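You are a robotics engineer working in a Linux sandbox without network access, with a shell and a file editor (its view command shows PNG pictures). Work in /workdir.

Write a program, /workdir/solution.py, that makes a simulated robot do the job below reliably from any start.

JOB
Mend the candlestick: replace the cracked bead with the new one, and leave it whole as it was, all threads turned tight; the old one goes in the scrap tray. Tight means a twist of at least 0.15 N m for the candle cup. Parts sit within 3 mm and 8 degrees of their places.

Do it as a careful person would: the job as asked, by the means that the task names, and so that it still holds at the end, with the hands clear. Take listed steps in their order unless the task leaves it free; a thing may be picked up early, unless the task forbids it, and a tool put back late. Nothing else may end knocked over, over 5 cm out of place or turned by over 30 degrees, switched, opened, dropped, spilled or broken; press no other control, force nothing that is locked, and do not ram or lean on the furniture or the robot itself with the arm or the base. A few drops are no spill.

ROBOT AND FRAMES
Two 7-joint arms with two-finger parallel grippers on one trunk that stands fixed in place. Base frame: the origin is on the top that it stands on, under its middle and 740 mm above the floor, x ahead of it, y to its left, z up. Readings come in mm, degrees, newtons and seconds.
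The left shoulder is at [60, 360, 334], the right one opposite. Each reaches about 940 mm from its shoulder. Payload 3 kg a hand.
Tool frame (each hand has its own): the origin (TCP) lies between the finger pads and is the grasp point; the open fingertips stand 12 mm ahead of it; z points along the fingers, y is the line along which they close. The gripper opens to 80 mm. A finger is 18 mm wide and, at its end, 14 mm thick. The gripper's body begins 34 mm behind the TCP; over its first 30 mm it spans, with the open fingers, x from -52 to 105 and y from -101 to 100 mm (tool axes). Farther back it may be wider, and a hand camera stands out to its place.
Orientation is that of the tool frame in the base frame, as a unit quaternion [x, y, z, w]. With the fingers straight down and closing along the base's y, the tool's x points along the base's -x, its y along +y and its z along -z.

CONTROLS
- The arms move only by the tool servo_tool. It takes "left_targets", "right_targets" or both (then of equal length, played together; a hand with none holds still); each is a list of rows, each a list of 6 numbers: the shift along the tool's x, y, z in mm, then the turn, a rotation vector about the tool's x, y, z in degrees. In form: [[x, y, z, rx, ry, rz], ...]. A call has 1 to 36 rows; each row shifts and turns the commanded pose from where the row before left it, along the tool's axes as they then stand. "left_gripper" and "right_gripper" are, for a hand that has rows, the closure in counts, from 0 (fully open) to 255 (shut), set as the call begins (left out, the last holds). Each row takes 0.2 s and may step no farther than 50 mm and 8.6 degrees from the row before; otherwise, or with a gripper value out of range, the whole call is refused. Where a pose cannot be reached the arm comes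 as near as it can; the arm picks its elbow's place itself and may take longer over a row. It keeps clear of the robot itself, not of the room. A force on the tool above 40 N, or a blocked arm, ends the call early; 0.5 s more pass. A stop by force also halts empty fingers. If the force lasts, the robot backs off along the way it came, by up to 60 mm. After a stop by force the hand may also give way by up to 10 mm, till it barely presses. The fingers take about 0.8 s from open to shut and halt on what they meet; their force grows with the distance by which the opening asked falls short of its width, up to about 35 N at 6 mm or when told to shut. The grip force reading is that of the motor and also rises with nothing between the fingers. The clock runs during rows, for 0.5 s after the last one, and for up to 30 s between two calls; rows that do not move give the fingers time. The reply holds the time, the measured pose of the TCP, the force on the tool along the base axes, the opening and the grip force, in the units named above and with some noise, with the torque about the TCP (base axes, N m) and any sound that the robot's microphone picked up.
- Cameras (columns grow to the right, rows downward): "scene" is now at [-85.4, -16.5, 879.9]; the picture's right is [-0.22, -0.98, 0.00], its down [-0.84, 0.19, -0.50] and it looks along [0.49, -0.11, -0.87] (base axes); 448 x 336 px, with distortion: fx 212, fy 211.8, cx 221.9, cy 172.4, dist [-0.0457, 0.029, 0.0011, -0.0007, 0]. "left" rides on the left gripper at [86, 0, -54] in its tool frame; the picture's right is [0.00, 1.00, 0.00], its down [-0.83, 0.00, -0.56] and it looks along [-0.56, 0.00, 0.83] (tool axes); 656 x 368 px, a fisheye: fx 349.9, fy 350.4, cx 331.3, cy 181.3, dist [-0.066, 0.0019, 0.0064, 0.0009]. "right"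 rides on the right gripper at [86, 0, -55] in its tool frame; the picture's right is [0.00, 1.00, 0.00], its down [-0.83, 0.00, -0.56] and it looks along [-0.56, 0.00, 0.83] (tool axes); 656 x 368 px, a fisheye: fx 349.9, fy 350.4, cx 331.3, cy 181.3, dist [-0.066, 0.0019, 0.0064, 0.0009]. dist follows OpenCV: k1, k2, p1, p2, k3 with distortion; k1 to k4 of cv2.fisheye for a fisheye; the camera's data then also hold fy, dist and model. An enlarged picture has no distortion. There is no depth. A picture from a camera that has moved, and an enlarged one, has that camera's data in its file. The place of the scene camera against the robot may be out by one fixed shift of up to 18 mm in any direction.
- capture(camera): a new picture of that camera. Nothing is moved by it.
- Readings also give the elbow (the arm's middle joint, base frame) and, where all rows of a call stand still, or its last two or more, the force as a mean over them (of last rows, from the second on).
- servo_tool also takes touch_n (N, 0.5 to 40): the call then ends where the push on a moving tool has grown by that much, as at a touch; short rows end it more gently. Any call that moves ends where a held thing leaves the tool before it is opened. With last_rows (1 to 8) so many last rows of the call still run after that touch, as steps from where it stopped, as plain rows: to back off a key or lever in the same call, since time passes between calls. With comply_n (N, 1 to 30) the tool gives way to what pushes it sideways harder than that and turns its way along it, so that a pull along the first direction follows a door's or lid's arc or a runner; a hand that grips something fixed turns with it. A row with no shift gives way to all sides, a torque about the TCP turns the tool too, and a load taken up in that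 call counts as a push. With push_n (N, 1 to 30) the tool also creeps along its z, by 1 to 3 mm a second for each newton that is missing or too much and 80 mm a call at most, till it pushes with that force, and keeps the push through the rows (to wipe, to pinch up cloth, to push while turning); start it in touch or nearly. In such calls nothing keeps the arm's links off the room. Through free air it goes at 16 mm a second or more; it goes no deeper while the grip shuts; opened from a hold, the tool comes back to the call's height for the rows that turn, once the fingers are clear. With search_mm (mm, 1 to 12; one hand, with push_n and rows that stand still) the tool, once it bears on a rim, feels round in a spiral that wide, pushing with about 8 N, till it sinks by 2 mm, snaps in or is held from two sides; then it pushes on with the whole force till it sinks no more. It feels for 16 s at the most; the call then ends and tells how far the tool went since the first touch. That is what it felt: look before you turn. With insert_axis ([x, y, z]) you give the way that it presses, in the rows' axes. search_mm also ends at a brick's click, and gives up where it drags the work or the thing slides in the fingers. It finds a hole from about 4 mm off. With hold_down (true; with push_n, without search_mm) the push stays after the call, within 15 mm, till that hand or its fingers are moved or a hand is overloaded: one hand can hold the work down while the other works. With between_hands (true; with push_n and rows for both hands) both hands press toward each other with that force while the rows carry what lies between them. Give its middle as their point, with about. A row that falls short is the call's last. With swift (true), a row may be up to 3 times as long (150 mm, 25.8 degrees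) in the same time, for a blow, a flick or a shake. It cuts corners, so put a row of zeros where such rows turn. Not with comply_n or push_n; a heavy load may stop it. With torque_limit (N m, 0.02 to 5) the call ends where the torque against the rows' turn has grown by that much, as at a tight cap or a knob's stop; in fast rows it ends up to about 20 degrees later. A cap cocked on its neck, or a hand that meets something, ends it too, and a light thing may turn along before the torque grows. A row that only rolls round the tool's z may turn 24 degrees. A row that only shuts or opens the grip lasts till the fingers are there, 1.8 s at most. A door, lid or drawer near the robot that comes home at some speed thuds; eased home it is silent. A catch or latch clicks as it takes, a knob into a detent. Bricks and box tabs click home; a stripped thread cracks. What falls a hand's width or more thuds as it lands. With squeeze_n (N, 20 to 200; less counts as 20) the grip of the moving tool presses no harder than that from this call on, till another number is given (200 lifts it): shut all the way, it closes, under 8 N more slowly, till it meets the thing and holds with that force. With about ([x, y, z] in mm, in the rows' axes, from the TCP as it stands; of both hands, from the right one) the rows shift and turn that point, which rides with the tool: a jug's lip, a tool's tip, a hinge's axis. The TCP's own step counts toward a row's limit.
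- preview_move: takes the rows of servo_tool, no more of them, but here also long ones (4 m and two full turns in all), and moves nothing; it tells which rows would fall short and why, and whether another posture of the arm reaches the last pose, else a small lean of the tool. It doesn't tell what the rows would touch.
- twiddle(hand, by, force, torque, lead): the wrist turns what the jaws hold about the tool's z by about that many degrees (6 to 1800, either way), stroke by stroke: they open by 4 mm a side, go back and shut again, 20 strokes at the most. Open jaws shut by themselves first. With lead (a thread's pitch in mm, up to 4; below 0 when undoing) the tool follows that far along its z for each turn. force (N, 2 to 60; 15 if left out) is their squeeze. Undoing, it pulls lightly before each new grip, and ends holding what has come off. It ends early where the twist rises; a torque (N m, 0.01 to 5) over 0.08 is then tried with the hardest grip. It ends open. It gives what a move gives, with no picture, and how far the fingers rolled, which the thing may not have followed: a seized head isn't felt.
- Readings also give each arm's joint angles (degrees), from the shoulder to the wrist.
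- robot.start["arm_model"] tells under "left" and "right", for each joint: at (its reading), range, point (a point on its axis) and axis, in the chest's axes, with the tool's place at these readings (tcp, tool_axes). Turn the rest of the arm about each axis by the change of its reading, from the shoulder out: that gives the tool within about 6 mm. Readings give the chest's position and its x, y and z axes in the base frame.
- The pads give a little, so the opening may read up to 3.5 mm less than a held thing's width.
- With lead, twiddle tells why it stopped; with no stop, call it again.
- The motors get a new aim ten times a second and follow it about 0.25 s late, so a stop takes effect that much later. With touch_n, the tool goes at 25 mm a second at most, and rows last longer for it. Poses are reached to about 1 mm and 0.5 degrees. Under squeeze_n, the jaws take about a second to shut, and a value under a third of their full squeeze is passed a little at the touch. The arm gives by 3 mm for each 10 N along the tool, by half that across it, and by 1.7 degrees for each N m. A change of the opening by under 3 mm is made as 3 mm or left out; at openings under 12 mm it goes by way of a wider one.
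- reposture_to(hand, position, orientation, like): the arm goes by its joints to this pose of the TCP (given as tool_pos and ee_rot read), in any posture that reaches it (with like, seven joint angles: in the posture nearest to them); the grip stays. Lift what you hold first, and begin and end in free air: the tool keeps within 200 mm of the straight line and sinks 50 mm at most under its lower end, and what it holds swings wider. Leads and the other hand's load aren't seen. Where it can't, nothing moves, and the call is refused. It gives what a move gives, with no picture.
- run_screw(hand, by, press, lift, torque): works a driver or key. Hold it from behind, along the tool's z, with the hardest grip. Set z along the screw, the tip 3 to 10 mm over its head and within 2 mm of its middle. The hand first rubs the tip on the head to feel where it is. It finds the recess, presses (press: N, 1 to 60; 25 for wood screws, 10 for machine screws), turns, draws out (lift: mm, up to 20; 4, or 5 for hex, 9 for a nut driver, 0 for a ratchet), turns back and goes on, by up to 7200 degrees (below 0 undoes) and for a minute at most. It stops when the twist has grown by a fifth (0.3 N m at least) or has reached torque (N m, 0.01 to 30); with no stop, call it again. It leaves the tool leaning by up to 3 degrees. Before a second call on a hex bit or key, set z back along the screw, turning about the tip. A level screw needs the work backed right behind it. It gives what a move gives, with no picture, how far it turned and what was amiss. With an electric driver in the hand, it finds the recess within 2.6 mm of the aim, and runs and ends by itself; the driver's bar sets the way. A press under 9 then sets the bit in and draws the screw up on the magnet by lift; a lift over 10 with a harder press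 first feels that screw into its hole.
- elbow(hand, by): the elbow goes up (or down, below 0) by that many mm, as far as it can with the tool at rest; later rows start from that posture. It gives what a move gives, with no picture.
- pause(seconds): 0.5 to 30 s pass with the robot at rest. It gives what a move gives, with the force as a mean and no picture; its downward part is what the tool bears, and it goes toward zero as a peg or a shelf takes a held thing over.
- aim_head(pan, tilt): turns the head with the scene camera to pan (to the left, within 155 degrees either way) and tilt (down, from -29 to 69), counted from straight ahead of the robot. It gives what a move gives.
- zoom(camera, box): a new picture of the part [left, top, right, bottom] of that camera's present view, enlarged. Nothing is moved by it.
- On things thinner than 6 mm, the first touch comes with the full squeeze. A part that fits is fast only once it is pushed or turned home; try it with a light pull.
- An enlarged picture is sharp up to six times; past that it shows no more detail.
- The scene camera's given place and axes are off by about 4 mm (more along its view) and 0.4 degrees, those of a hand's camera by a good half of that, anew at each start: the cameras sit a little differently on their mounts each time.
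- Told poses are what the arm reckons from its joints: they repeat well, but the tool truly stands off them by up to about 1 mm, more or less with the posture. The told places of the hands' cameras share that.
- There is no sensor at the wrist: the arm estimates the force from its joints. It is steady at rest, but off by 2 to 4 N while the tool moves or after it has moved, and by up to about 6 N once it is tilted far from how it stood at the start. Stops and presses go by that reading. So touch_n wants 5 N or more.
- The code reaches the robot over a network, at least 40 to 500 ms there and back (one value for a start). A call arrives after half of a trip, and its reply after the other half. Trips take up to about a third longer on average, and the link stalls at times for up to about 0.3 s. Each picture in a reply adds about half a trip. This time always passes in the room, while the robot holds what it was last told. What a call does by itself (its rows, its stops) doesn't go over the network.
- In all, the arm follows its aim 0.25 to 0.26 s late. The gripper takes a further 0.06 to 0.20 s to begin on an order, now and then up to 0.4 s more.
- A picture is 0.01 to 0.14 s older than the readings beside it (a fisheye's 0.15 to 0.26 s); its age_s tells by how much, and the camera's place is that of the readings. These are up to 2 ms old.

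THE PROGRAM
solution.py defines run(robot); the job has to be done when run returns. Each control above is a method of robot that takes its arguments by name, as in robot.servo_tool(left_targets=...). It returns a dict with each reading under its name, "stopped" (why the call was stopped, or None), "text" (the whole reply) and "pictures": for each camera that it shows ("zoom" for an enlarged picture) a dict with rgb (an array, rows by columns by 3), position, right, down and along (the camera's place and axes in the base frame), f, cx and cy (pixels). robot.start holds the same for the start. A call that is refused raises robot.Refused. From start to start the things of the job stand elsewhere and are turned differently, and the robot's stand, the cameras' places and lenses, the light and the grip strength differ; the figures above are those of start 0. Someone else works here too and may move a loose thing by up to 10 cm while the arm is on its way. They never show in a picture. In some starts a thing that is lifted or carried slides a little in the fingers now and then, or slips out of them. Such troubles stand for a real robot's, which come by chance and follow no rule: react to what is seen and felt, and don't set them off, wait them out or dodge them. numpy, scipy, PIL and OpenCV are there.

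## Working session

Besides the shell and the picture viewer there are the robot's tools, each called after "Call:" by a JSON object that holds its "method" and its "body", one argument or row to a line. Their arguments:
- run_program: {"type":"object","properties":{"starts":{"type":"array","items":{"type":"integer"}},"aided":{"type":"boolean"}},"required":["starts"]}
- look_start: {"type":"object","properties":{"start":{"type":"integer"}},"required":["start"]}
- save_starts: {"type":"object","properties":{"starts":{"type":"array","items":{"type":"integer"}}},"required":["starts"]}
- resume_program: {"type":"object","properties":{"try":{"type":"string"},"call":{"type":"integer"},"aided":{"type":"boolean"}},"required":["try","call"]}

Start 0 reads:
time_s: 0.0
left_tool_pos: [661.5, 199.2, 304.3]
left_ee_rot: [0.0, 1.0, 0.0, -0.001]
left_wrist_force: [0.0, 0.0, 0.0]
left_torque: [0.0, 0.0, 0.0]
left_gripper_width: 79.9
left_grip_force: 0.0
left_joint angles: [11.1, 14.2, 4.1, 104.0, -1.1, 61.8, 15.7]
left_elbow: [212.9, 323.9, 620.0]
right_tool_pos: [628.0, -305.2, 365.1]
right_ee_rot: [0.0, 1.0, 0.0, 0.0]
right_wrist_force: [0.0, 0.0, 0.0]
right_torque: [0.0, 0.0, 0.0]
right_gripper_width: 79.9
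right_grip_force: 0.1
right_joint angles: [3.7, 2.6, 1.9, 110.3, -0.1, 67.1, 5.6]
right_elbow: [155.9, -351.1, 646.1]
chest position: [0.1, -0.1, 333.9]
chest axes: [[1.0, -0.0002, 0.0], [0.0002, 1.0, 0.0], [0.0, 0.0, 1.0]]
head pan, tilt: [-12.5, 59.9]
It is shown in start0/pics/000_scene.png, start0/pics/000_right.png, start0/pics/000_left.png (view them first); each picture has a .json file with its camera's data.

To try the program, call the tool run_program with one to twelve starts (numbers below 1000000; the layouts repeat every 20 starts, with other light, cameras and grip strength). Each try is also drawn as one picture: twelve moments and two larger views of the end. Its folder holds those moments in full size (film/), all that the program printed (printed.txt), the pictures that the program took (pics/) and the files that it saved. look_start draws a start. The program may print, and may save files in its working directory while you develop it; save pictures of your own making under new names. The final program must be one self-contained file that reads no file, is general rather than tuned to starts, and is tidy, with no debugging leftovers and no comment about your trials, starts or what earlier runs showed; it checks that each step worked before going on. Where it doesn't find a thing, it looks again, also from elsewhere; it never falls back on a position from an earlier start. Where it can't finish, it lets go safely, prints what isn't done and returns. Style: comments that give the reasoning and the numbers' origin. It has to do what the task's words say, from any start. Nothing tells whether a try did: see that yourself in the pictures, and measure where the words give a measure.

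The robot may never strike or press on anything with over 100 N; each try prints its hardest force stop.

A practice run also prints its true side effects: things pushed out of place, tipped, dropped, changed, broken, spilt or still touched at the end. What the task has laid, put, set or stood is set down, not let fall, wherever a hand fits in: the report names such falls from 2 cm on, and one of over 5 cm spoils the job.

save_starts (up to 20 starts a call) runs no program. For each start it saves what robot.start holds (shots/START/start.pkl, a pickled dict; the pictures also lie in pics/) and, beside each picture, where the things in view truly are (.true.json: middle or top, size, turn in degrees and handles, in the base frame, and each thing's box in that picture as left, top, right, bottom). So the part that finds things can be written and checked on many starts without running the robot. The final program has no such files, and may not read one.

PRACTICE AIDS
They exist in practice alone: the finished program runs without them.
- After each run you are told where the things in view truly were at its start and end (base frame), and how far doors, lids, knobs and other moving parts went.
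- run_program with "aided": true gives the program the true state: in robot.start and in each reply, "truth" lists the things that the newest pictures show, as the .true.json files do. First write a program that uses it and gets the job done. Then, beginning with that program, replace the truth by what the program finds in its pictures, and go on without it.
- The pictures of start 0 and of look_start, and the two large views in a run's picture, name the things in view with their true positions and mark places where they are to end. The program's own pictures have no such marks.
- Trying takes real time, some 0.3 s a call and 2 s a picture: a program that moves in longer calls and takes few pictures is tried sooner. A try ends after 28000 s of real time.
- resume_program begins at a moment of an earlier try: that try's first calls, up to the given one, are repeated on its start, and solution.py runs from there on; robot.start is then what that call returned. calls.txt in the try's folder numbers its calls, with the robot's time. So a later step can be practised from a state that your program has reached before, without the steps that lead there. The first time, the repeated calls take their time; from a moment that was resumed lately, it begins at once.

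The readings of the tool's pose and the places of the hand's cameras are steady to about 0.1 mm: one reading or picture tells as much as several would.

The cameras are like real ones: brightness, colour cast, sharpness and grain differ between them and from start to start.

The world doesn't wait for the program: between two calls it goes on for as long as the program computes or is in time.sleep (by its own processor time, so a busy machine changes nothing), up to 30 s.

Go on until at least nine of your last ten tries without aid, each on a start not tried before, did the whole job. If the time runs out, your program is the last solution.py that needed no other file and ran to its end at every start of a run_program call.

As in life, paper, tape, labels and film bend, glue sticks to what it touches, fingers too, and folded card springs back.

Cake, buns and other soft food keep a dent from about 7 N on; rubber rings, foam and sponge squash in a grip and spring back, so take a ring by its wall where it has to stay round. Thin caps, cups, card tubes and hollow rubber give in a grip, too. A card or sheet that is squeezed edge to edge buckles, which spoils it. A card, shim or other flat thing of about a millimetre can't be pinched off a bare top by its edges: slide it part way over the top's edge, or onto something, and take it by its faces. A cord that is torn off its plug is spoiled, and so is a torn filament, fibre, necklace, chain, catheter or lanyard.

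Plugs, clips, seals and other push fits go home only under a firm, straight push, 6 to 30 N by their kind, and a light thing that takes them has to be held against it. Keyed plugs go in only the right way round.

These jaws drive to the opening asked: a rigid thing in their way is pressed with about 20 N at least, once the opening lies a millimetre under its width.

```bash
cd /workdir; ls -laR . | head -50; cat start0/pics/*.json; nproc; python3 -V; pip list 2>/dev/null | head -50
```

```text
.:
total 16
drwxr-xr-x  4 agent agent 4096 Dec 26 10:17 .
drwxr-xr-x 22 root  root  4096 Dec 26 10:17 ..
drwxr-xr-x  2 agent agent 4096 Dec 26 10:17 pics
drwxr-xr-x  3 agent agent 4096 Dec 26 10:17 start0

./pics:
total 8
drwxr-xr-x 2 agent agent 4096 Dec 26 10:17 .
drwxr-xr-x 4 agent agent 4096 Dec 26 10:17 ..

./start0:
total 12
drwxr-xr-x 3 agent agent 4096 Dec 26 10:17 .
drwxr-xr-x 4 agent agent 4096 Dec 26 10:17 ..
drwxr-xr-x 2 agent agent 4096 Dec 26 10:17 pics

./start0/pics:
total 828
drwxr-xr-x 2 agent agent   4096 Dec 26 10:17 .
drwxr-xr-x 3 agent agent   4096 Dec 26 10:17 ..
-rw-r--r-- 1 agent agent    267 Jan  1  1970 000_left.json
-rw-r--r-- 1 agent agent 319826 Jan  1  1970 000_left.png
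-rw-r--r-- 1 agent agent    267 Jan  1  1970 000_right.json
-rw-r--r-- 1 agent agent 271494 Jan  1  1970 000_right.png
-rw-r--r-- 1 agent agent    273 Jan  1  1970 000_scene.json
-rw-r--r-- 1 agent agent 227935 Jan  1  1970 000_scene.png
{"position": [575.5, 199.0, 358.7], "right": [0.0004, 1.0, 0.0004], "down": [0.8274, -0.0006, 0.5616], "along": [0.5616, 0.0001, -0.8274], "f": 349.9, "cx": 331.3, "cy": 181.3, "fy": 350.4, "dist": [-0.066, 0.0019, 0.0064, 0.0009], "model": "fisheye", "age_s": 0.249}{"position": [541.0, -304.7, 419.7], "right": [0.0015, 1.0, 0.0003], "down": [0.8272, -0.0015, 0.562], "along": [0.562, -0.0006, -0.8272], "f": 349.9, "cx": 331.3, "cy": 181.3, "fy": 350.4, "dist": [-0.066, 0.0019, 0.0064, 0.0009], "model": "fisheye", "age_s": 0.222}{"position": [-85.4, -16.5, 879.9], "right": [-0.2167, -0.9762, 0.0], "down": [-0.8449, 0.1875, -0.5009], "along": [0.489, -0.1085, -0.8655], "f": 212.0, "cx": 221.9, "cy": 172.4, "fy": 211.8, "dist": [-0.0457, 0.029, 0.0011, -0.0007, 0], "model": "radial", "age_s": 0.052}2
Python 3.13.15
```

View /workdir/start0/pics/000_scene.png

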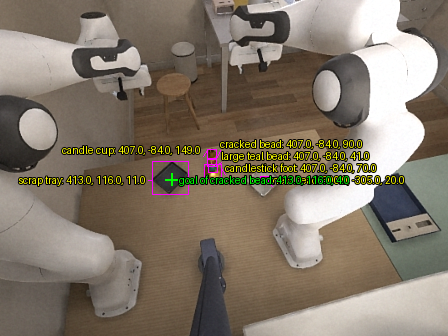

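View /workdir/start0/pics/000_right.png

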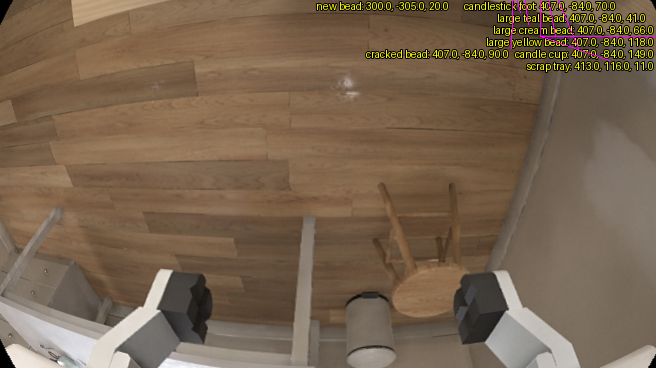

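View /workdir/start0/pics/000_left.png

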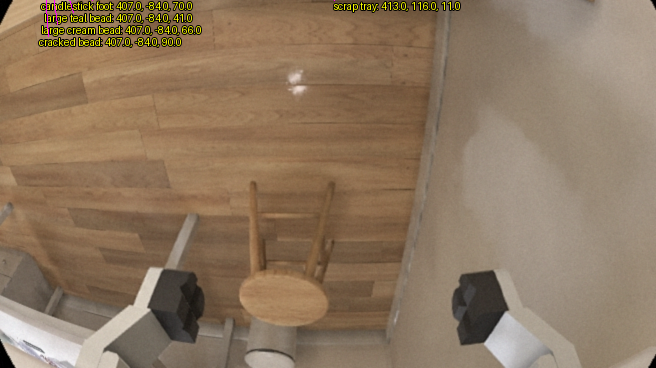

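Call:
{"method": "save_starts", "body": {
  "starts": [0,1,2,3,4,5,6,7,8,9,10,11,12,13,14,15,16,17,18,19]
}}

```text
shots/0: start.pkl, pics/000_scene.true.json, pics/000_right.true.json, pics/000_left.true.json
shots/1: start.pkl, pics/000_scene.true.json, pics/000_right.true.json, pics/000_left.true.json
shots/2: start.pkl, pics/000_scene.true.json, pics/000_right.true.json, pics/000_left.true.json
shots/3: start.pkl, pics/000_scene.true.json, pics/000_right.true.json, pics/000_left.true.json
shots/4: start.pkl, pics/000_scene.true.json, pics/000_right.true.json, pics/000_left.true.json
shots/5: start.pkl, pics/000_scene.true.json, pics/000_right.true.json, pics/000_left.true.json
shots/6: start.pkl, pics/000_scene.true.json, pics/000_right.true.json, pics/000_left.true.json
shots/7: start.pkl, pics/000_scene.true.json, pics/000_right.true.json, pics/000_left.true.json
shots/8: start.pkl, pics/000_scene.true.json, pics/000_right.true.json, pics/000_left.true.json
shots/9: start.pkl, pics/000_scene.true.json, pics/000_right.true.json, pics/000_left.true.json
shots/10: start.pkl, pics/000_scene.true.json, pics/000_right.true.json, pics/000_left.true.json
shots/11: start.pkl, pics/000_scene.true.json, pics/000_right.true.json, pics/000_left.true.json
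shots/12: start.pkl, pics/000_scene.true.json, pics/000_right.true.json, pics/000_left.true.json
shots/13: start.pkl, pics/000_scene.true.json, pics/000_right.true.json, pics/000_left.true.json
shots/14: start.pkl, pics/000_scene.true.json, pics/000_right.true.json, pics/000_left.true.json
shots/15: start.pkl, pics/000_scene.true.json, pics/000_right.true.json, pics/000_left.true.json
shots/16: start.pkl, pics/000_scene.true.json, pics/000_right.true.json, pics/000_left.true.json
shots/17: start.pkl, pics/000_scene.true.json, pics/000_right.true.json, pics/000_left.true.json
shots/18: start.pkl, pics/000_scene.true.json, pics/000_right.true.json, pics/000_left.true.json
shots/19: start.pkl, pics/000_scene.true.json, pics/000_right.true.json, pics/000_left.true.json
```

```bash
cd /workdir; ls shots/0 shots/0/pics; cat shots/0/pics/000_scene.true.json; echo; python3 -c "
import pickle
d=pickle.load(open('shots/0/start.pkl','rb'))
for k,v in d.items():
    if k=='pictures':
        for c,p in v.items(): print(c,{a:(b if a!='rgb' else b.shape) for a,b in p.items()})
    else: print(k,':',v)
"; python3 -c "import cv2,scipy,numpy;print(cv2.__version__,scipy.__version__,numpy.__version__)"; python3 -c "import matplotlib" ; python3 -c "import torch"; python3 -c "import sklearn"; free -g
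```

```text
shots/0:
pics
start.pkl

shots/0/pics:
000_left.json
000_left.png
000_left.true.json
000_right.json
000_right.png
000_right.true.json
000_scene.json
000_scene.png
000_scene.true.json
{"time_s": 0.0, "things": [{"name": "candlestick foot", "centre": [407.0, -84.0, 70.0], "size": [84.0, 84.0, 139.0], "yaw": 126.0, "tilt": 0, "foot_top_z": [0.0, 139.0], "box": [204, 164, 221, 179]}, {"name": "large teal bead", "centre": [407.0, -84.0, 41.0], "size": [42.0, 42.0, 34.0], "yaw": 126.0, "tilt": 0, "foot_top_z": [24.0, 58.0], "box": [208, 164, 217, 172]}, {"name": "large cream bead", "centre": [407.0, -84.0, 66.0], "size": [31.0, 31.0, 16.0], "yaw": 126.0, "tilt": 0, "foot_top_z": [58.0, 74.0]}, {"name": "new bead", "centre": [300.0, -305.0, 20.0], "size": [40.0, 40.0, 32.0], "yaw": 119.0, "tilt": 0, "foot_top_z": [4.0, 36.0], "box": [260, 176, 268, 183]}, {"name": "large yellow bead", "centre": [407.0, -84.0, 118.0], "size": [35.0, 35.0, 24.0], "yaw": 126.0, "tilt": 0, "foot_top_z": [106.0, 130.0]}, {"name": "candle cup", "centre": [407.0, -84.0, 149.0], "size": [42.0, 42.0, 38.0], "yaw": 126.0, "tilt": 0, "foot_top_z": [130.0, 168.0], "box": [207, 149, 216, 158]}, {"name": "cracked bead", "centre": [407.0, -84.0, 90.0], "size": [38.0, 38.0, 32.0], "yaw": 126.0, "tilt": 0, "foot_top_z": [74.0, 106.0], "box": [207, 159, 216, 166]}, {"name": "scrap", "top": [413.0, 116.0, 4.0], "size": [124.0, 104.0], "yaw": 129.0}, {"name": "scrap tray", "centre": [413.0, 116.0, 11.0], "size": [130.0, 110.0, 22.0], "yaw": 129.0, "tilt": 0, "foot_top_z": [0.0, 22.0], "box": [152, 161, 188, 194]}]}
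stopped : None
text : time_s: 0.0
left_tool_pos: [661.5, 199.2, 304.3]
left_ee_rot: [0.0, 1.0, 0.0, -0.001]
left_wrist_force: [0.0, 0.0, 0.0]
left_torque: [0.0, 0.0, 0.0]
left_gripper_width: 79.9
left_grip_force: 0.0
left_joint angles: [11.1, 14.2, 4.1, 104.0, -1.1, 61.8, 15.7]
left_elbow: [212.9, 323.9, 620.0]
right_tool_pos: [628.0, -305.2, 365.1]
right_ee_rot: [0.0, 1.0, 0.0, 0.0]
right_wrist_force: [0.0, 0.0, 0.0]
right_torque: [0.0, 0.0, 0.0]
right_gripper_width: 79.9
right_grip_force: 0.1
right_joint angles: [3.7, 2.6, 1.9, 110.3, -0.1, 67.1, 5.6]
right_elbow: [155.9, -351.1, 646.1]
chest position: [0.1, -0.1, 333.9]
chest axes: [[1.0, -0.0002, 0.0], [0.0002, 1.0, 0.0], [0.0, 0.0, 1.0]]
head pan, tilt: [-12.5, 59.9]
time_s : 0.0
left_tool_pos : [661.5, 199.2, 304.3]
left_ee_rot : [0.0, 1.0, 0.0, -0.001]
left_wrist_force : [0.0, 0.0, 0.0]
left_torque : [0.0, 0.0, 0.0]
left_gripper_width : 79.9
left_grip_force : 0.0
left_joint angles : [11.1, 14.2, 4.1, 104.0, -1.1, 61.8, 15.7]
left_elbow : [212.9, 323.9, 620.0]
right_tool_pos : [628.0, -305.2, 365.1]
right_ee_rot : [0.0, 1.0, 0.0, 0.0]
right_wrist_force : [0.0, 0.0, 0.0]
right_torque : [0.0, 0.0, 0.0]
right_gripper_width : 79.9
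right_grip_force : 0.1
right_joint angles : [3.7, 2.6, 1.9, 110.3, -0.1, 67.1, 5.6]
right_elbow : [155.9, -351.1, 646.1]
chest position : [0.1, -0.1, 333.9]
chest axes : [[1.0, -0.0002, 0.0], [0.0002, 1.0, 0.0], [0.0, 0.0, 1.0]]
head pan, tilt : [-12.5, 59.9]
scene {'position': array([-85.4, -16.5, 879.9]), 'right': array([-0.2167, -0.9762,  0.    ]), 'down': array([-0.8449,  0.1875, -0.5009]), 'along': array([ 0.489 , -0.1085, -0.8655]), 'f': 212.0, 'cx': 221.9, 'cy': 172.4, 'fy': 211.8, 'dist': array([-0.0457,  0.029 ,  0.0011, -0.0007,  0.    ]), 'model': 'radial', 'age_s': 0.052, 'rgb': (336, 448, 3)}
right {'position': array([ 541. , -304.7,  419.7]), 'right': array([1.5e-03, 1.0e+00, 3.0e-04]), 'down': array([ 0.8272, -0.0015,  0.562 ]), 'along': array([ 5.620e-01, -6.000e-04, -8.272e-01]), 'f': 349.9, 'cx': 331.3, 'cy': 181.3, 'fy': 350.4, 'dist': array([-0.066 ,  0.0019,  0.0064,  0.0009]), 'model': 'fisheye', 'age_s': 0.222, 'rgb': (368, 656, 3)}
left {'position': array([575.5, 199. , 358.7]), 'right': array([4.e-04, 1.e+00, 4.e-04]), 'down': array([ 8.274e-01, -6.000e-04,  5.616e-01]), 'along': array([ 5.616e-01,  1.000e-04, -8.274e-01]), 'f': 349.9, 'cx': 331.3, 'cy': 181.3, 'fy': 350.4, 'dist': array([-0.066 ,  0.0019,  0.0064,  0.0009]), 'model': 'fisheye', 'age_s': 0.249, 'rgb': (368, 656, 3)}
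arm_model : {'left': {'at': [11.14, 14.22, 4.14, 104.04, -1.12, 61.84, 15.72], 'range': [[-164.0, 164.0], [-99.0, 99.0], [-164.0, 164.0], [6.0, 174.0], [-164.0, 164.0], [-33.0, 179.0], [-209.0, 119.0]], 'point': [[60.0, 360.0, 0.0], [60.0, 360.0, 0.0], [136.1, 345.0, 306.4], [213.3, 323.7, 286.1], [577.0, 223.2, 177.3], [577.0, 223.2, 177.3], [661.6, 199.4, 70.2]], 'axis': [[0.0, 0.0, -1.0], [0.1932, 0.9812, 0.0], [-0.241, 0.0475, -0.9694], [0.2614, 0.9651, -0.0177], [-0.8483, 0.2385, 0.4728], [0.2704, 0.9628, -0.0005], [0.001, 0.0002, 1.0]], 'slides': [False, False, False, False, False, False, False], 'tcp': [661.5, 199.4, -29.8], 'tool_axes': [[-1.0, -0.0006, 0.001], [-0.0006, 1.0, -0.0002], [-0.001, -0.0002, -1.0]]}, 'right': {'at': [3.69, 2.64, 1.87, 110.31, -0.1, 67.09, 5.61], 'range': [[-164.0, 164.0], [-99.0, 99.0], [-164.0, 164.0], [6.0, 174.0], [-164.0, 164.0], [-33.0, 179.0], [-209.0, 119.0]], 'point': [[60.0, -360.0, 0.0], [60.0, -360.0, 0.0], [74.5, -359.1, 315.7], [156.5, -351.1, 311.9], [540.5, -313.6, 238.2], [540.5, -313.6, 238.2], [628.0, -305.0, 131.1]], 'axis': [[0.0, 0.0, 1.0], [-0.0644, 0.9979, 0.0], [0.0459, 0.003, 0.9989], [-0.0969, 0.9953, 0.0015], [0.9165, 0.0898, -0.3899], [-0.0976, 0.9952, -0.0001], [-0.0006, -0.0002, -1.0]], 'slides': [False, False, False, False, False, False, False], 'tcp': [627.9, -305.0, 31.1], 'tool_axes': [[-1.0, 0.0002, 0.0006], [0.0002, 1.0, -0.0002], [-0.0006, -0.0002, -1.0]]}}
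4.12.0 1.16.1 2.3.5
               total        used        free      shared  buff/cache   available
Mem:               3           0           3           0           0           3
Swap:              0           0           0Traceback (most recent call last):
  File "<string>", line 1, in <module>
    import matplotlib
ModuleNotFoundError: No module named 'matplotlib'
Traceback (most recent call last):
  File "<string>", line 1, in <module>
    import torch
ModuleNotFoundError: No module named 'torch'
Traceback (most recent call last):
  File "<string>", line 1, in <module>
    import sklearn
ModuleNotFoundError: No module named 'sklearn'
```

```bash
cd /workdir; python3 -c "
import pickle,json
for s in range(20):
    d=pickle.load(open(f'shots/{s}/start.pkl','rb'))
    t=json.load(open(f'shots/{s}/pics/000_scene.true.json'))
    print('==',s,d['left_tool_pos'],d['right_tool_pos'],d['head pan, tilt'],d['pictures']['scene']['position'],d['chest position'], d['left_ee_rot'],d['right_ee_rot'])
    for x in sorted(t['things'],key=lambda x:(x.get('centre',[0])[0],x.get('foot_top_z',[0])[0])):
        if 'centre' in x: print('   ',x['name'],x['centre'],x['size'],x['yaw'],x['foot_top_z'], x.get('box'))
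"
python3 -c "
import cv2,numpy as np
ims=[cv2.imread(f'/workdir/shots/{s}/pics/000_scene.png') for s in range(20)]
for k in range(2):
    rows=[np.hstack(ims[k*10+i*4:k*10+i*4+4]+[np.zeros_like(ims[0])]*max(0,i*4+4-10))[:, :448*4] if i<2 else np.hstack(ims[k*10+8:k*10+10]+[np.zeros_like(ims[0])]*2) for i in range(3)]
    cv2.imwrite(f'/workdir/pics/all{k}.png',np.vstack(rows))
"
```

```text
== 0 [661.5, 199.2, 304.3] [628.0, -305.2, 365.1] [-12.5, 59.9] [-85.4 -16.5 879.9] [0.1, -0.1, 333.9] [0.0, 1.0, 0.0, -0.001] [0.0, 1.0, 0.0, 0.0]
    new bead [300.0, -305.0, 20.0] [40.0, 40.0, 32.0] 119.0 [4.0, 36.0] [260, 176, 268, 183]
    candlestick foot [407.0, -84.0, 70.0] [84.0, 84.0, 139.0] 126.0 [0.0, 139.0] [204, 164, 221, 179]
    large teal bead [407.0, -84.0, 41.0] [42.0, 42.0, 34.0] 126.0 [24.0, 58.0] [208, 164, 217, 172]
    large cream bead [407.0, -84.0, 66.0] [31.0, 31.0, 16.0] 126.0 [58.0, 74.0] None
    cracked bead [407.0, -84.0, 90.0] [38.0, 38.0, 32.0] 126.0 [74.0, 106.0] [207, 159, 216, 166]
    large yellow bead [407.0, -84.0, 118.0] [35.0, 35.0, 24.0] 126.0 [106.0, 130.0] None
    candle cup [407.0, -84.0, 149.0] [42.0, 42.0, 38.0] 126.0 [130.0, 168.0] [207, 149, 216, 158]
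    scrap tray [413.0, 116.0, 11.0] [130.0, 110.0, 22.0] 129.0 [0.0, 22.0] [152, 161, 188, 194]
== 1 [593.7, 158.8, 296.5] [593.7, -328.7, 282.9] [-16.5, 67.1] [-97.1 -18.6 871.2] [-0.0, -0.1, 334.2] [0.0, 1.0, 0.0, 0.0] [0.0, 1.0, 0.0, 0.0]
    candlestick foot [257.0, -63.0, 70.0] [84.0, 84.0, 139.0] 81.0 [0.0, 139.0] [199, 166, 219, 184]
    large teal bead [257.0, -63.0, 41.0] [42.0, 42.0, 34.0] 81.0 [24.0, 58.0] [204, 168, 213, 176]
    cracked bead [257.0, -63.0, 90.0] [38.0, 38.0, 32.0] 81.0 [74.0, 106.0] [203, 164, 213, 171]
    candle cup [257.0, -63.0, 149.0] [42.0, 42.0, 38.0] 81.0 [130.0, 168.0] [201, 153, 213, 165]
    scrap tray [290.0, 125.0, 11.0] [130.0, 110.0, 22.0] 65.0 [0.0, 22.0] [144, 163, 181, 193]
    spares tray [301.0, -309.0, 11.0] [130.0, 110.0, 22.0] 109.0 [0.0, 22.0] [242, 133, 280, 167]
    new bead [301.0, -309.0, 20.0] [40.0, 40.0, 32.0] 109.0 [4.0, 36.0] [257, 144, 266, 153]
== 2 [476.3, 220.6, 348.1] [501.9, -186.9, 300.4] [1.4, 66.8] [-94.    1.5 871.4] [0.2, -0.0, 334.0] [0.0, 1.0, 0.0, 0.0] [0.0, 1.0, 0.0, 0.0]
    candlestick foot [222.0, -39.0, 70.0] [84.0, 84.0, 139.0] 61.0 [0.0, 139.0] [221, 176, 240, 194]
    large teal bead [222.0, -39.0, 41.0] [42.0, 42.0, 34.0] 61.0 [24.0, 58.0] [226, 179, 236, 186]
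    large cream bead [222.0, -39.0, 66.0] [31.0, 31.0, 16.0] 61.0 [58.0, 74.0] None
    cracked bead [222.0, -39.0, 90.0] [38.0, 38.0, 32.0] 61.0 [74.0, 106.0] [226, 176, 236, 181]
    large yellow bead [222.0, -39.0, 118.0] [35.0, 35.0, 24.0] 61.0 [106.0, 130.0] None
    candle cup [222.0, -39.0, 149.0] [42.0, 42.0, 38.0] 61.0 [130.0, 168.0] [226, 166, 237, 177]
    scrap tray [239.0, 191.0, 11.0] [130.0, 110.0, 22.0] 66.0 [0.0, 22.0] [160, 163, 197, 195]
    spares tray [341.0, -234.0, 11.0] [130.0, 110.0, 22.0] 58.0 [0.0, 22.0] [255, 144, 291, 177]
    new bead [341.0, -234.0, 20.0] [40.0, 40.0, 32.0] 58.0 [4.0, 36.0] [269, 155, 278, 163]
== 3 [606.7, 283.9, 374.3] [517.4, -221.6, 372.6] [7.2, 63.9] [-90.1   8.8 874.9] [0.0, -0.0, 334.0] [0.0, 1.0, 0.0, 0.0] [0.0, 1.0, 0.0, 0.001]
    candlestick foot [231.0, -49.0, 70.0] [84.0, 84.0, 139.0] 119.0 [0.0, 139.0] [235, 187, 255, 206]
    large teal bead [231.0, -49.0, 41.0] [42.0, 42.0, 34.0] 119.0 [24.0, 58.0] [241, 189, 251, 198]
    large cream bead [231.0, -49.0, 66.0] [31.0, 31.0, 16.0] 119.0 [58.0, 74.0] None
    cracked bead [231.0, -49.0, 90.0] [38.0, 38.0, 32.0] 119.0 [74.0, 106.0] [241, 185, 252, 193]
    candle cup [231.0, -49.0, 149.0] [42.0, 42.0, 38.0] 119.0 [130.0, 168.0] [242, 177, 254, 188]
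    spares tray [323.0, -297.0, 11.0] [130.0, 110.0, 22.0] 97.0 [0.0, 22.0] [287, 169, 322, 194]
    new bead [323.0, -297.0, 20.0] [40.0, 40.0, 32.0] 97.0 [4.0, 36.0] [301, 177, 310, 185]
== 4 [603.1, 308.8, 387.6] [505.6, -169.0, 304.3] [-9.6, 67.2] [-95.5 -10.9 871. ] [-0.1, 0.0, 334.0] [0.0, 1.0, 0.0, 0.0] [0.0, 1.0, 0.0, 0.0]
    spares tray [256.0, -348.0, 11.0] [130.0, 110.0, 22.0] 68.0 [0.0, 22.0] [261, 155, 288, 179]
    new bead [256.0, -348.0, 20.0] [40.0, 40.0, 32.0] 68.0 [4.0, 36.0] [271, 162, 279, 170]
    candlestick foot [282.0, -28.0, 70.0] [84.0, 84.0, 139.0] 87.0 [0.0, 139.0] [206, 166, 222, 180]
    large teal bead [282.0, -28.0, 41.0] [42.0, 42.0, 34.0] 87.0 [24.0, 58.0] [209, 167, 218, 173]
    large cream bead [282.0, -28.0, 66.0] [31.0, 31.0, 16.0] 87.0 [58.0, 74.0] None
    cracked bead [282.0, -28.0, 90.0] [38.0, 38.0, 32.0] 87.0 [74.0, 106.0] [209, 164, 217, 169]
    large yellow bead [282.0, -28.0, 118.0] [35.0, 35.0, 24.0] 87.0 [106.0, 130.0] None
    candle cup [282.0, -28.0, 149.0] [42.0, 42.0, 38.0] 87.0 [130.0, 168.0] [207, 155, 217, 165]
== 5 [656.7, 144.3, 381.7] [443.6, -294.4, 373.3] [-14.1, 65.1] [-93.4 -16.7 873.4] [0.1, -0.1, 333.9] [0.0, 1.0, 0.0, 0.0] [-0.001, 1.0, 0.0, 0.001]
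    candlestick foot [224.0, -85.0, 70.0] [84.0, 84.0, 139.0] 90.0 [0.0, 139.0] [206, 181, 226, 199]
    large teal bead [224.0, -85.0, 41.0] [42.0, 42.0, 34.0] 90.0 [24.0, 58.0] [211, 183, 220, 190]
    large cream bead [224.0, -85.0, 66.0] [31.0, 31.0, 16.0] 90.0 [58.0, 74.0] None
    cracked bead [224.0, -85.0, 90.0] [38.0, 38.0, 32.0] 90.0 [74.0, 106.0] [210, 179, 220, 186]
    large yellow bead [224.0, -85.0, 118.0] [35.0, 35.0, 24.0] 90.0 [106.0, 130.0] None
    candle cup [224.0, -85.0, 149.0] [42.0, 42.0, 38.0] 90.0 [130.0, 168.0] [209, 169, 221, 180]
    spares tray [322.0, -327.0, 11.0] [130.0, 110.0, 22.0] 82.0 [0.0, 22.0] [247, 143, 280, 168]
    new bead [322.0, -327.0, 20.0] [40.0, 40.0, 32.0] 82.0 [4.0, 36.0] [259, 150, 268, 159]
== 6 [599.5, 220.3, 293.1] [601.1, -225.5, 323.8] [7.6, 68.5] [-97.3   8.4 869.5] [0.1, -0.0, 334.1] [0.0, 1.0, 0.0, 0.0] [0.0, 1.0, 0.0, 0.0]
    candlestick foot [209.0, -52.0, 70.0] [84.0, 84.0, 139.0] 115.0 [0.0, 139.0] [234, 172, 254, 191]
    large teal bead [209.0, -52.0, 41.0] [42.0, 42.0, 34.0] 115.0 [24.0, 58.0] [240, 175, 250, 183]
    cracked bead [209.0, -52.0, 90.0] [38.0, 38.0, 32.0] 115.0 [74.0, 106.0] [241, 172, 251, 178]
    candle cup [209.0, -52.0, 149.0] [42.0, 42.0, 38.0] 115.0 [130.0, 168.0] [241, 162, 253, 173]
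    new bead [237.0, -235.0, 20.0] [40.0, 40.0, 32.0] 108.0 [4.0, 36.0] [285, 174, 294, 183]
== 7 [503.3, 134.7, 368.9] [551.5, -346.6, 381.1] [0.1, 64.6] [-9.07e+01  2.00e-01  8.74e+02] [0.0, -0.1, 334.0] [0.0, 1.0, 0.0, 0.0] [0.0, 1.0, 0.0, 0.0]
    scrap tray [278.0, 153.0, 11.0] [130.0, 110.0, 22.0] 79.0 [0.0, 22.0] [177, 164, 207, 189]
    candlestick foot [285.0, -96.0, 70.0] [84.0, 84.0, 139.0] 131.0 [0.0, 139.0] [235, 169, 252, 184]
    large teal bead [285.0, -96.0, 41.0] [42.0, 42.0, 34.0] 131.0 [24.0, 58.0] [240, 171, 248, 177]
    large cream bead [285.0, -96.0, 66.0] [31.0, 31.0, 16.0] 131.0 [58.0, 74.0] None
    cracked bead [285.0, -96.0, 90.0] [38.0, 38.0, 32.0] 131.0 [74.0, 106.0] [241, 166, 249, 173]
    large yellow bead [285.0, -96.0, 118.0] [35.0, 35.0, 24.0] 131.0 [106.0, 130.0] None
    candle cup [285.0, -96.0, 149.0] [42.0, 42.0, 38.0] 131.0 [130.0, 168.0] [241, 157, 252, 167]
    spares tray [374.0, -309.0, 11.0] [130.0, 110.0, 22.0] 100.0 [0.0, 22.0] [269, 149, 300, 172]
    new bead [374.0, -309.0, 20.0] [40.0, 40.0, 32.0] 100.0 [4.0, 36.0] [281, 156, 289, 163]
== 8 [578.8, 94.6, 339.3] [443.5, -315.5, 287.5] [-16.0, 65.3] [-94.3 -18.8 873.2] [-0.0, -0.0, 334.0] [0.0, 1.0, 0.0, 0.0] [0.0, 1.0, 0.0, 0.0]
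    candlestick foot [243.0, -130.0, 70.0] [84.0, 84.0, 139.0] 102.0 [0.0, 139.0] [218, 172, 236, 187]
    large teal bead [243.0, -130.0, 41.0] [42.0, 42.0, 34.0] 102.0 [24.0, 58.0] [224, 173, 232, 180]
    large cream bead [243.0, -130.0, 66.0] [31.0, 31.0, 16.0] 102.0 [58.0, 74.0] None
    cracked bead [243.0, -130.0, 90.0] [38.0, 38.0, 32.0] 102.0 [74.0, 106.0] [224, 170, 232, 176]
    large yellow bead [243.0, -130.0, 118.0] [35.0, 35.0, 24.0] 102.0 [106.0, 130.0] None
    candle cup [243.0, -130.0, 149.0] [42.0, 42.0, 38.0] 102.0 [130.0, 168.0] [224, 161, 233, 171]
    scrap tray [348.0, 145.0, 11.0] [130.0, 110.0, 22.0] 58.0 [0.0, 22.0] [151, 161, 184, 187]
    spares tray [352.0, -317.0, 11.0] [130.0, 110.0, 22.0] 105.0 [0.0, 22.0] [241, 137, 272, 165]
    new bead [352.0, -317.0, 20.0] [40.0, 40.0, 32.0] 105.0 [4.0, 36.0] [252, 146, 260, 153]
== 9 [651.3, 181.3, 312.0] [496.7, -322.6, 327.7] [-19.9, 62.6] [-91.9 -24.6 876.5] [-0.0, 0.0, 334.0] [0.0, 1.0, 0.0, 0.0] [0.002, 1.0, 0.001, 0.0]
    spares tray [296.0, -361.0, 11.0] [130.0, 110.0, 22.0] 105.0 [0.0, 22.0] [242, 154, 275, 183]
    new bead [296.0, -361.0, 20.0] [40.0, 40.0, 32.0] 105.0 [4.0, 36.0] [255, 164, 263, 171]
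    candlestick foot [334.0, -56.0, 70.0] [84.0, 84.0, 139.0] 89.0 [0.0, 139.0] [191, 174, 208, 189]
    large teal bead [334.0, -56.0, 41.0] [42.0, 42.0, 34.0] 89.0 [24.0, 58.0] [195, 175, 203, 182]
    large cream bead [334.0, -56.0, 66.0] [31.0, 31.0, 16.0] 89.0 [58.0, 74.0] None
    cracked bead [334.0, -56.0, 90.0] [38.0, 38.0, 32.0] 89.0 [74.0, 106.0] [194, 171, 202, 177]
    large yellow bead [334.0, -56.0, 118.0] [35.0, 35.0, 24.0] 89.0 [106.0, 130.0] None
    candle cup [334.0, -56.0, 149.0] [42.0, 42.0, 38.0] 89.0 [130.0, 168.0] [191, 162, 201, 172]
== 10 [583.0, 286.9, 303.7] [582.9, -146.2, 302.4] [-7.5, 67.9] [-96.3  -8.4 870.1] [-0.1, 0.1, 333.8] [0.0, 1.0, 0.0, -0.001] [0.0, 1.0, 0.0, 0.0]
    candlestick foot [193.0, -4.0, 70.0] [84.0, 84.0, 139.0] 77.0 [0.0, 139.0] [202, 180, 222, 199]
    large teal bead [193.0, -4.0, 41.0] [42.0, 42.0, 34.0] 77.0 [24.0, 58.0] [207, 184, 217, 191]
    cracked bead [193.0, -4.0, 90.0] [38.0, 38.0, 32.0] 77.0 [74.0, 106.0] [207, 181, 216, 187]
    candle cup [193.0, -4.0, 149.0] [42.0, 42.0, 38.0] 77.0 [130.0, 168.0] [205, 172, 217, 183]
    spares tray [309.0, -300.0, 11.0] [130.0, 110.0, 22.0] 98.0 [0.0, 22.0] [258, 142, 293, 171]
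    new bead [309.0, -300.0, 20.0] [40.0, 40.0, 32.0] 98.0 [4.0, 36.0] [271, 151, 280, 160]
    scrap tray [333.0, 180.0, 11.0] [130.0, 110.0, 22.0] 65.0 [0.0, 22.0] [148, 149, 185, 179]
== 11 [645.6, 140.1, 284.8] [530.9, -345.4, 288.6] [4.6, 62.8] [-88.1   5.9 876.3] [0.1, 0.0, 333.8] [-0.001, 1.0, 0.0, 0.0] [0.0, 1.0, 0.0, 0.0]
    spares tray [312.0, -283.0, 11.0] [130.0, 110.0, 22.0] 93.0 [0.0, 22.0] [273, 172, 303, 194]
    new bead [312.0, -283.0, 20.0] [40.0, 40.0, 32.0] 93.0 [4.0, 36.0] [284, 178, 292, 186]
    scrap tray [317.0, 203.0, 11.0] [130.0, 110.0, 22.0] 85.0 [0.0, 22.0] [173, 162, 203, 188]
    candlestick foot [384.0, -109.0, 70.0] [84.0, 84.0, 139.0] 76.0 [0.0, 139.0] [243, 161, 260, 176]
    large teal bead [384.0, -109.0, 41.0] [42.0, 42.0, 34.0] 76.0 [24.0, 58.0] [248, 161, 257, 168]
    large cream bead [384.0, -109.0, 66.0] [31.0, 31.0, 16.0] 76.0 [58.0, 74.0] None
    cracked bead [384.0, -109.0, 90.0] [38.0, 38.0, 32.0] 76.0 [74.0, 106.0] [250, 157, 258, 163]
    large yellow bead [384.0, -109.0, 118.0] [35.0, 35.0, 24.0] 76.0 [106.0, 130.0] None
    candle cup [384.0, -109.0, 149.0] [42.0, 42.0, 38.0] 76.0 [130.0, 168.0] [251, 148, 260, 157]
== 12 [653.2, -4.8, 307.7] [452.9, -480.3, 363.8] [-18.4, 62.1] [-90.6 -23.1 877.1] [0.2, -0.3, 334.1] [0.0, 1.0, 0.0, 0.0] [0.0, 1.0, 0.0, 0.0]
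    candlestick foot [225.0, -190.0, 70.0] [84.0, 84.0, 139.0] 54.0 [0.0, 139.0] [228, 185, 246, 201]
    large teal bead [225.0, -190.0, 41.0] [42.0, 42.0, 34.0] 54.0 [24.0, 58.0] [233, 188, 241, 194]
    large cream bead [225.0, -190.0, 66.0] [31.0, 31.0, 16.0] 54.0 [58.0, 74.0] None
    cracked bead [225.0, -190.0, 90.0] [38.0, 38.0, 32.0] 54.0 [74.0, 106.0] [234, 183, 242, 189]
    large yellow bead [225.0, -190.0, 118.0] [35.0, 35.0, 24.0] 54.0 [106.0, 130.0] None
    candle cup [225.0, -190.0, 149.0] [42.0, 42.0, 38.0] 54.0 [130.0, 168.0] [234, 174, 244, 184]
    spares tray [288.0, -355.0, 11.0] [130.0, 110.0, 22.0] 114.0 [0.0, 22.0] [247, 156, 280, 187]
    new bead [288.0, -355.0, 20.0] [40.0, 40.0, 32.0] 114.0 [4.0, 36.0] [260, 166, 269, 174]
== 13 [558.3, 41.1, 359.9] [448.5, -378.8, 353.2] [-11.1, 60.8] [-86.4 -14.5 878.8] [-0.1, -0.1, 334.0] [0.0, 1.0, 0.0, 0.0] [-0.001, 1.0, 0.0, -0.001]
    scrap tray [339.0, 192.0, 11.0] [130.0, 110.0, 22.0] 72.0 [0.0, 22.0] [136, 183, 172, 211]
    spares tray [351.0, -331.0, 11.0] [130.0, 110.0, 22.0] 118.0 [0.0, 22.0] [252, 157, 290, 190]
    new bead [351.0, -331.0, 20.0] [40.0, 40.0, 32.0] 118.0 [4.0, 36.0] [267, 168, 275, 177]
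    candlestick foot [354.0, -145.0, 70.0] [84.0, 84.0, 139.0] 76.0 [0.0, 139.0] [221, 173, 240, 189]
    large teal bead [354.0, -145.0, 41.0] [42.0, 42.0, 34.0] 76.0 [24.0, 58.0] [226, 173, 236, 181]
    large cream bead [354.0, -145.0, 66.0] [31.0, 31.0, 16.0] 76.0 [58.0, 74.0] None
    cracked bead [354.0, -145.0, 90.0] [38.0, 38.0, 32.0] 76.0 [74.0, 106.0] [227, 169, 236, 175]
    large yellow bead [354.0, -145.0, 118.0] [35.0, 35.0, 24.0] 76.0 [106.0, 130.0] None
    candle cup [354.0, -145.0, 149.0] [42.0, 42.0, 38.0] 76.0 [130.0, 168.0] [227, 158, 237, 169]
== 14 [507.0, 159.1, 317.6] [513.7, -231.9, 349.3] [-25.1, 59.6] [-90.4 -32.5 880.4] [-0.1, -0.1, 334.0] [0.0, 1.0, 0.0, 0.0] [0.0, 1.0, 0.0, 0.0]
    scrap tray [293.0, 166.0, 11.0] [130.0, 110.0, 22.0] 71.0 [0.0, 22.0] [133, 205, 164, 232]
    spares tray [350.0, -303.0, 11.0] [130.0, 110.0, 22.0] 114.0 [0.0, 22.0] [218, 160, 248, 188]
    new bead [350.0, -303.0, 20.0] [40.0, 40.0, 32.0] 114.0 [4.0, 36.0] [230, 169, 236, 176]
    candlestick foot [369.0, -46.0, 70.0] [84.0, 84.0, 139.0] 78.0 [0.0, 139.0] [179, 182, 195, 196]
    large teal bead [369.0, -46.0, 41.0] [42.0, 42.0, 34.0] 78.0 [24.0, 58.0] [181, 183, 190, 189]
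    large cream bead [369.0, -46.0, 66.0] [31.0, 31.0, 16.0] 78.0 [58.0, 74.0] None
    cracked bead [369.0, -46.0, 90.0] [38.0, 38.0, 32.0] 78.0 [74.0, 106.0] [179, 178, 188, 184]
    large yellow bead [369.0, -46.0, 118.0] [35.0, 35.0, 24.0] 78.0 [106.0, 130.0] None
    candle cup [369.0, -46.0, 149.0] [42.0, 42.0, 38.0] 78.0 [130.0, 168.0] [177, 170, 186, 179]
== 15 [494.8, 152.6, 329.5] [571.7, -279.1, 302.7] [-8.8, 63.1] [-89.1 -11.  875.9] [-0.1, 0.1, 334.1] [0.0, 1.0, 0.0, 0.0] [0.0, 1.0, 0.0, 0.0]
    candlestick foot [316.0, -81.0, 70.0] [84.0, 84.0, 139.0] 149.0 [0.0, 139.0] [218, 170, 238, 188]
    large teal bead [316.0, -81.0, 41.0] [42.0, 42.0, 34.0] 149.0 [24.0, 58.0] [223, 171, 233, 179]
    large cream bead [316.0, -81.0, 66.0] [31.0, 31.0, 16.0] 149.0 [58.0, 74.0] None
    cracked bead [316.0, -81.0, 90.0] [38.0, 38.0, 32.0] 149.0 [74.0, 106.0] [223, 166, 233, 173]
    large yellow bead [316.0, -81.0, 118.0] [35.0, 35.0, 24.0] 149.0 [106.0, 130.0] [224, 164, 233, 169]
    candle cup [316.0, -81.0, 149.0] [42.0, 42.0, 38.0] 149.0 [130.0, 168.0] [223, 155, 235, 166]
    spares tray [333.0, -360.0, 11.0] [130.0, 110.0, 22.0] 112.0 [0.0, 22.0] [273, 148, 313, 182]
    new bead [333.0, -360.0, 20.0] [40.0, 40.0, 32.0] 112.0 [4.0, 36.0] [288, 159, 298, 168]
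    scrap tray [395.0, 120.0, 11.0] [130.0, 110.0, 22.0] 108.0 [0.0, 22.0] [158, 150, 196, 184]
== 16 [485.3, -9.7, 378.0] [397.6, -338.1, 333.1] [4.2, 61.6] [-86.3   5.5 877.8] [-0.1, 0.2, 334.1] [0.0, 1.0, 0.0, 0.0] [0.0, 1.0, 0.0, 0.0]
    candlestick foot [174.0, -131.0, 70.0] [84.0, 84.0, 139.0] 139.0 [0.0, 139.0] [250, 207, 269, 227]
    large teal bead [174.0, -131.0, 41.0] [42.0, 42.0, 34.0] 139.0 [24.0, 58.0] [256, 211, 266, 219]
    large cream bead [174.0, -131.0, 66.0] [31.0, 31.0, 16.0] 139.0 [58.0, 74.0] None
    cracked bead [174.0, -131.0, 90.0] [38.0, 38.0, 32.0] 139.0 [74.0, 106.0] [258, 207, 268, 216]
    large yellow bead [174.0, -131.0, 118.0] [35.0, 35.0, 24.0] 139.0 [106.0, 130.0] None
    candle cup [174.0, -131.0, 149.0] [42.0, 42.0, 38.0] 139.0 [130.0, 168.0] [260, 200, 271, 211]
    spares tray [329.0, -274.0, 11.0] [130.0, 110.0, 22.0] 103.0 [0.0, 22.0] [274, 173, 307, 199]
    new bead [329.0, -274.0, 20.0] [40.0, 40.0, 32.0] 103.0 [4.0, 36.0] [286, 181, 295, 189]
== 17 [557.5, -52.1, 328.2] [425.5, -461.6, 388.9] [-8.1, 62.1] [-87.5 -10.3 877.2] [0.0, 0.0, 333.9] [0.0, 1.0, -0.001, 0.0] [0.0, 1.0, 0.0, -0.001]
    candlestick foot [222.0, -221.0, 70.0] [84.0, 84.0, 139.0] 136.0 [0.0, 139.0] [248, 190, 267, 208]
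    large teal bead [222.0, -221.0, 41.0] [42.0, 42.0, 34.0] 136.0 [24.0, 58.0] [254, 193, 263, 200]
    large cream bead [222.0, -221.0, 66.0] [31.0, 31.0, 16.0] 136.0 [58.0, 74.0] None
    cracked bead [222.0, -221.0, 90.0] [38.0, 38.0, 32.0] 136.0 [74.0, 106.0] [257, 189, 265, 196]
    large yellow bead [222.0, -221.0, 118.0] [35.0, 35.0, 24.0] 136.0 [106.0, 130.0] None
    candle cup [222.0, -221.0, 149.0] [42.0, 42.0, 38.0] 136.0 [130.0, 168.0] [258, 181, 269, 191]
    spares tray [391.0, -300.0, 11.0] [130.0, 110.0, 22.0] 112.0 [0.0, 22.0] [250, 150, 284, 179]
    new bead [391.0, -300.0, 20.0] [40.0, 40.0, 32.0] 112.0 [4.0, 36.0] [263, 160, 270, 167]
== 18 [607.6, 150.8, 282.4] [527.0, -378.9, 359.7] [-9.5, 63.9] [-90.4 -11.6 874.9] [0.0, -0.2, 334.1] [-0.001, 1.0, 0.0, 0.0] [-0.001, 1.0, -0.002, -0.001]
    candlestick foot [289.0, -95.0, 70.0] [84.0, 84.0, 139.0] 45.0 [0.0, 139.0] [219, 172, 240, 190]
    large teal bead [289.0, -95.0, 41.0] [42.0, 42.0, 34.0] 45.0 [24.0, 58.0] [224, 174, 235, 182]
    large cream bead [289.0, -95.0, 66.0] [31.0, 31.0, 16.0] 45.0 [58.0, 74.0] None
    cracked bead [289.0, -95.0, 90.0] [38.0, 38.0, 32.0] 45.0 [74.0, 106.0] [224, 170, 235, 176]
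    large yellow bead [289.0, -95.0, 118.0] [35.0, 35.0, 24.0] 45.0 [106.0, 130.0] [225, 167, 235, 172]
    candle cup [289.0, -95.0, 149.0] [42.0, 42.0, 38.0] 45.0 [130.0, 168.0] [224, 158, 236, 170]
    spares tray [325.0, -324.0, 11.0] [130.0, 110.0, 22.0] 116.0 [0.0, 22.0] [262, 146, 301, 182]
    new bead [325.0, -324.0, 20.0] [40.0, 40.0, 32.0] 116.0 [4.0, 36.0] [277, 158, 286, 167]
    scrap tray [374.0, 147.0, 11.0] [130.0, 110.0, 22.0] 84.0 [0.0, 22.0] [151, 157, 185, 184]
== 19 [524.3, 136.3, 309.8] [586.8, -331.8, 298.0] [1.9, 65.4] [-91.8   2.3 873. ] [0.2, 0.1, 334.1] [0.0, 1.0, 0.0, 0.0] [-0.001, 1.0, 0.0, 0.0]
    candlestick foot [254.0, -100.0, 70.0] [84.0, 84.0, 139.0] 37.0 [0.0, 139.0] [235, 174, 254, 192]
    large teal bead [254.0, -100.0, 41.0] [42.0, 42.0, 34.0] 37.0 [24.0, 58.0] [241, 176, 250, 184]
    large cream bead [254.0, -100.0, 66.0] [31.0, 31.0, 16.0] 37.0 [58.0, 74.0] None
    cracked bead [254.0, -100.0, 90.0] [38.0, 38.0, 32.0] 37.0 [74.0, 106.0] [241, 172, 252, 179]
    candle cup [254.0, -100.0, 149.0] [42.0, 42.0, 38.0] 37.0 [130.0, 168.0] [242, 162, 254, 174]
    spares tray [278.0, -341.0, 11.0] [130.0, 110.0, 22.0] 100.0 [0.0, 22.0] [283, 165, 320, 193]
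    new bead [278.0, -341.0, 20.0] [40.0, 40.0, 32.0] 100.0 [4.0, 36.0] [296, 173, 306, 183]
    scrap tray [363.0, 187.0, 11.0] [130.0, 110.0, 22.0] 73.0 [0.0, 22.0] [162, 143, 197, 172]
```

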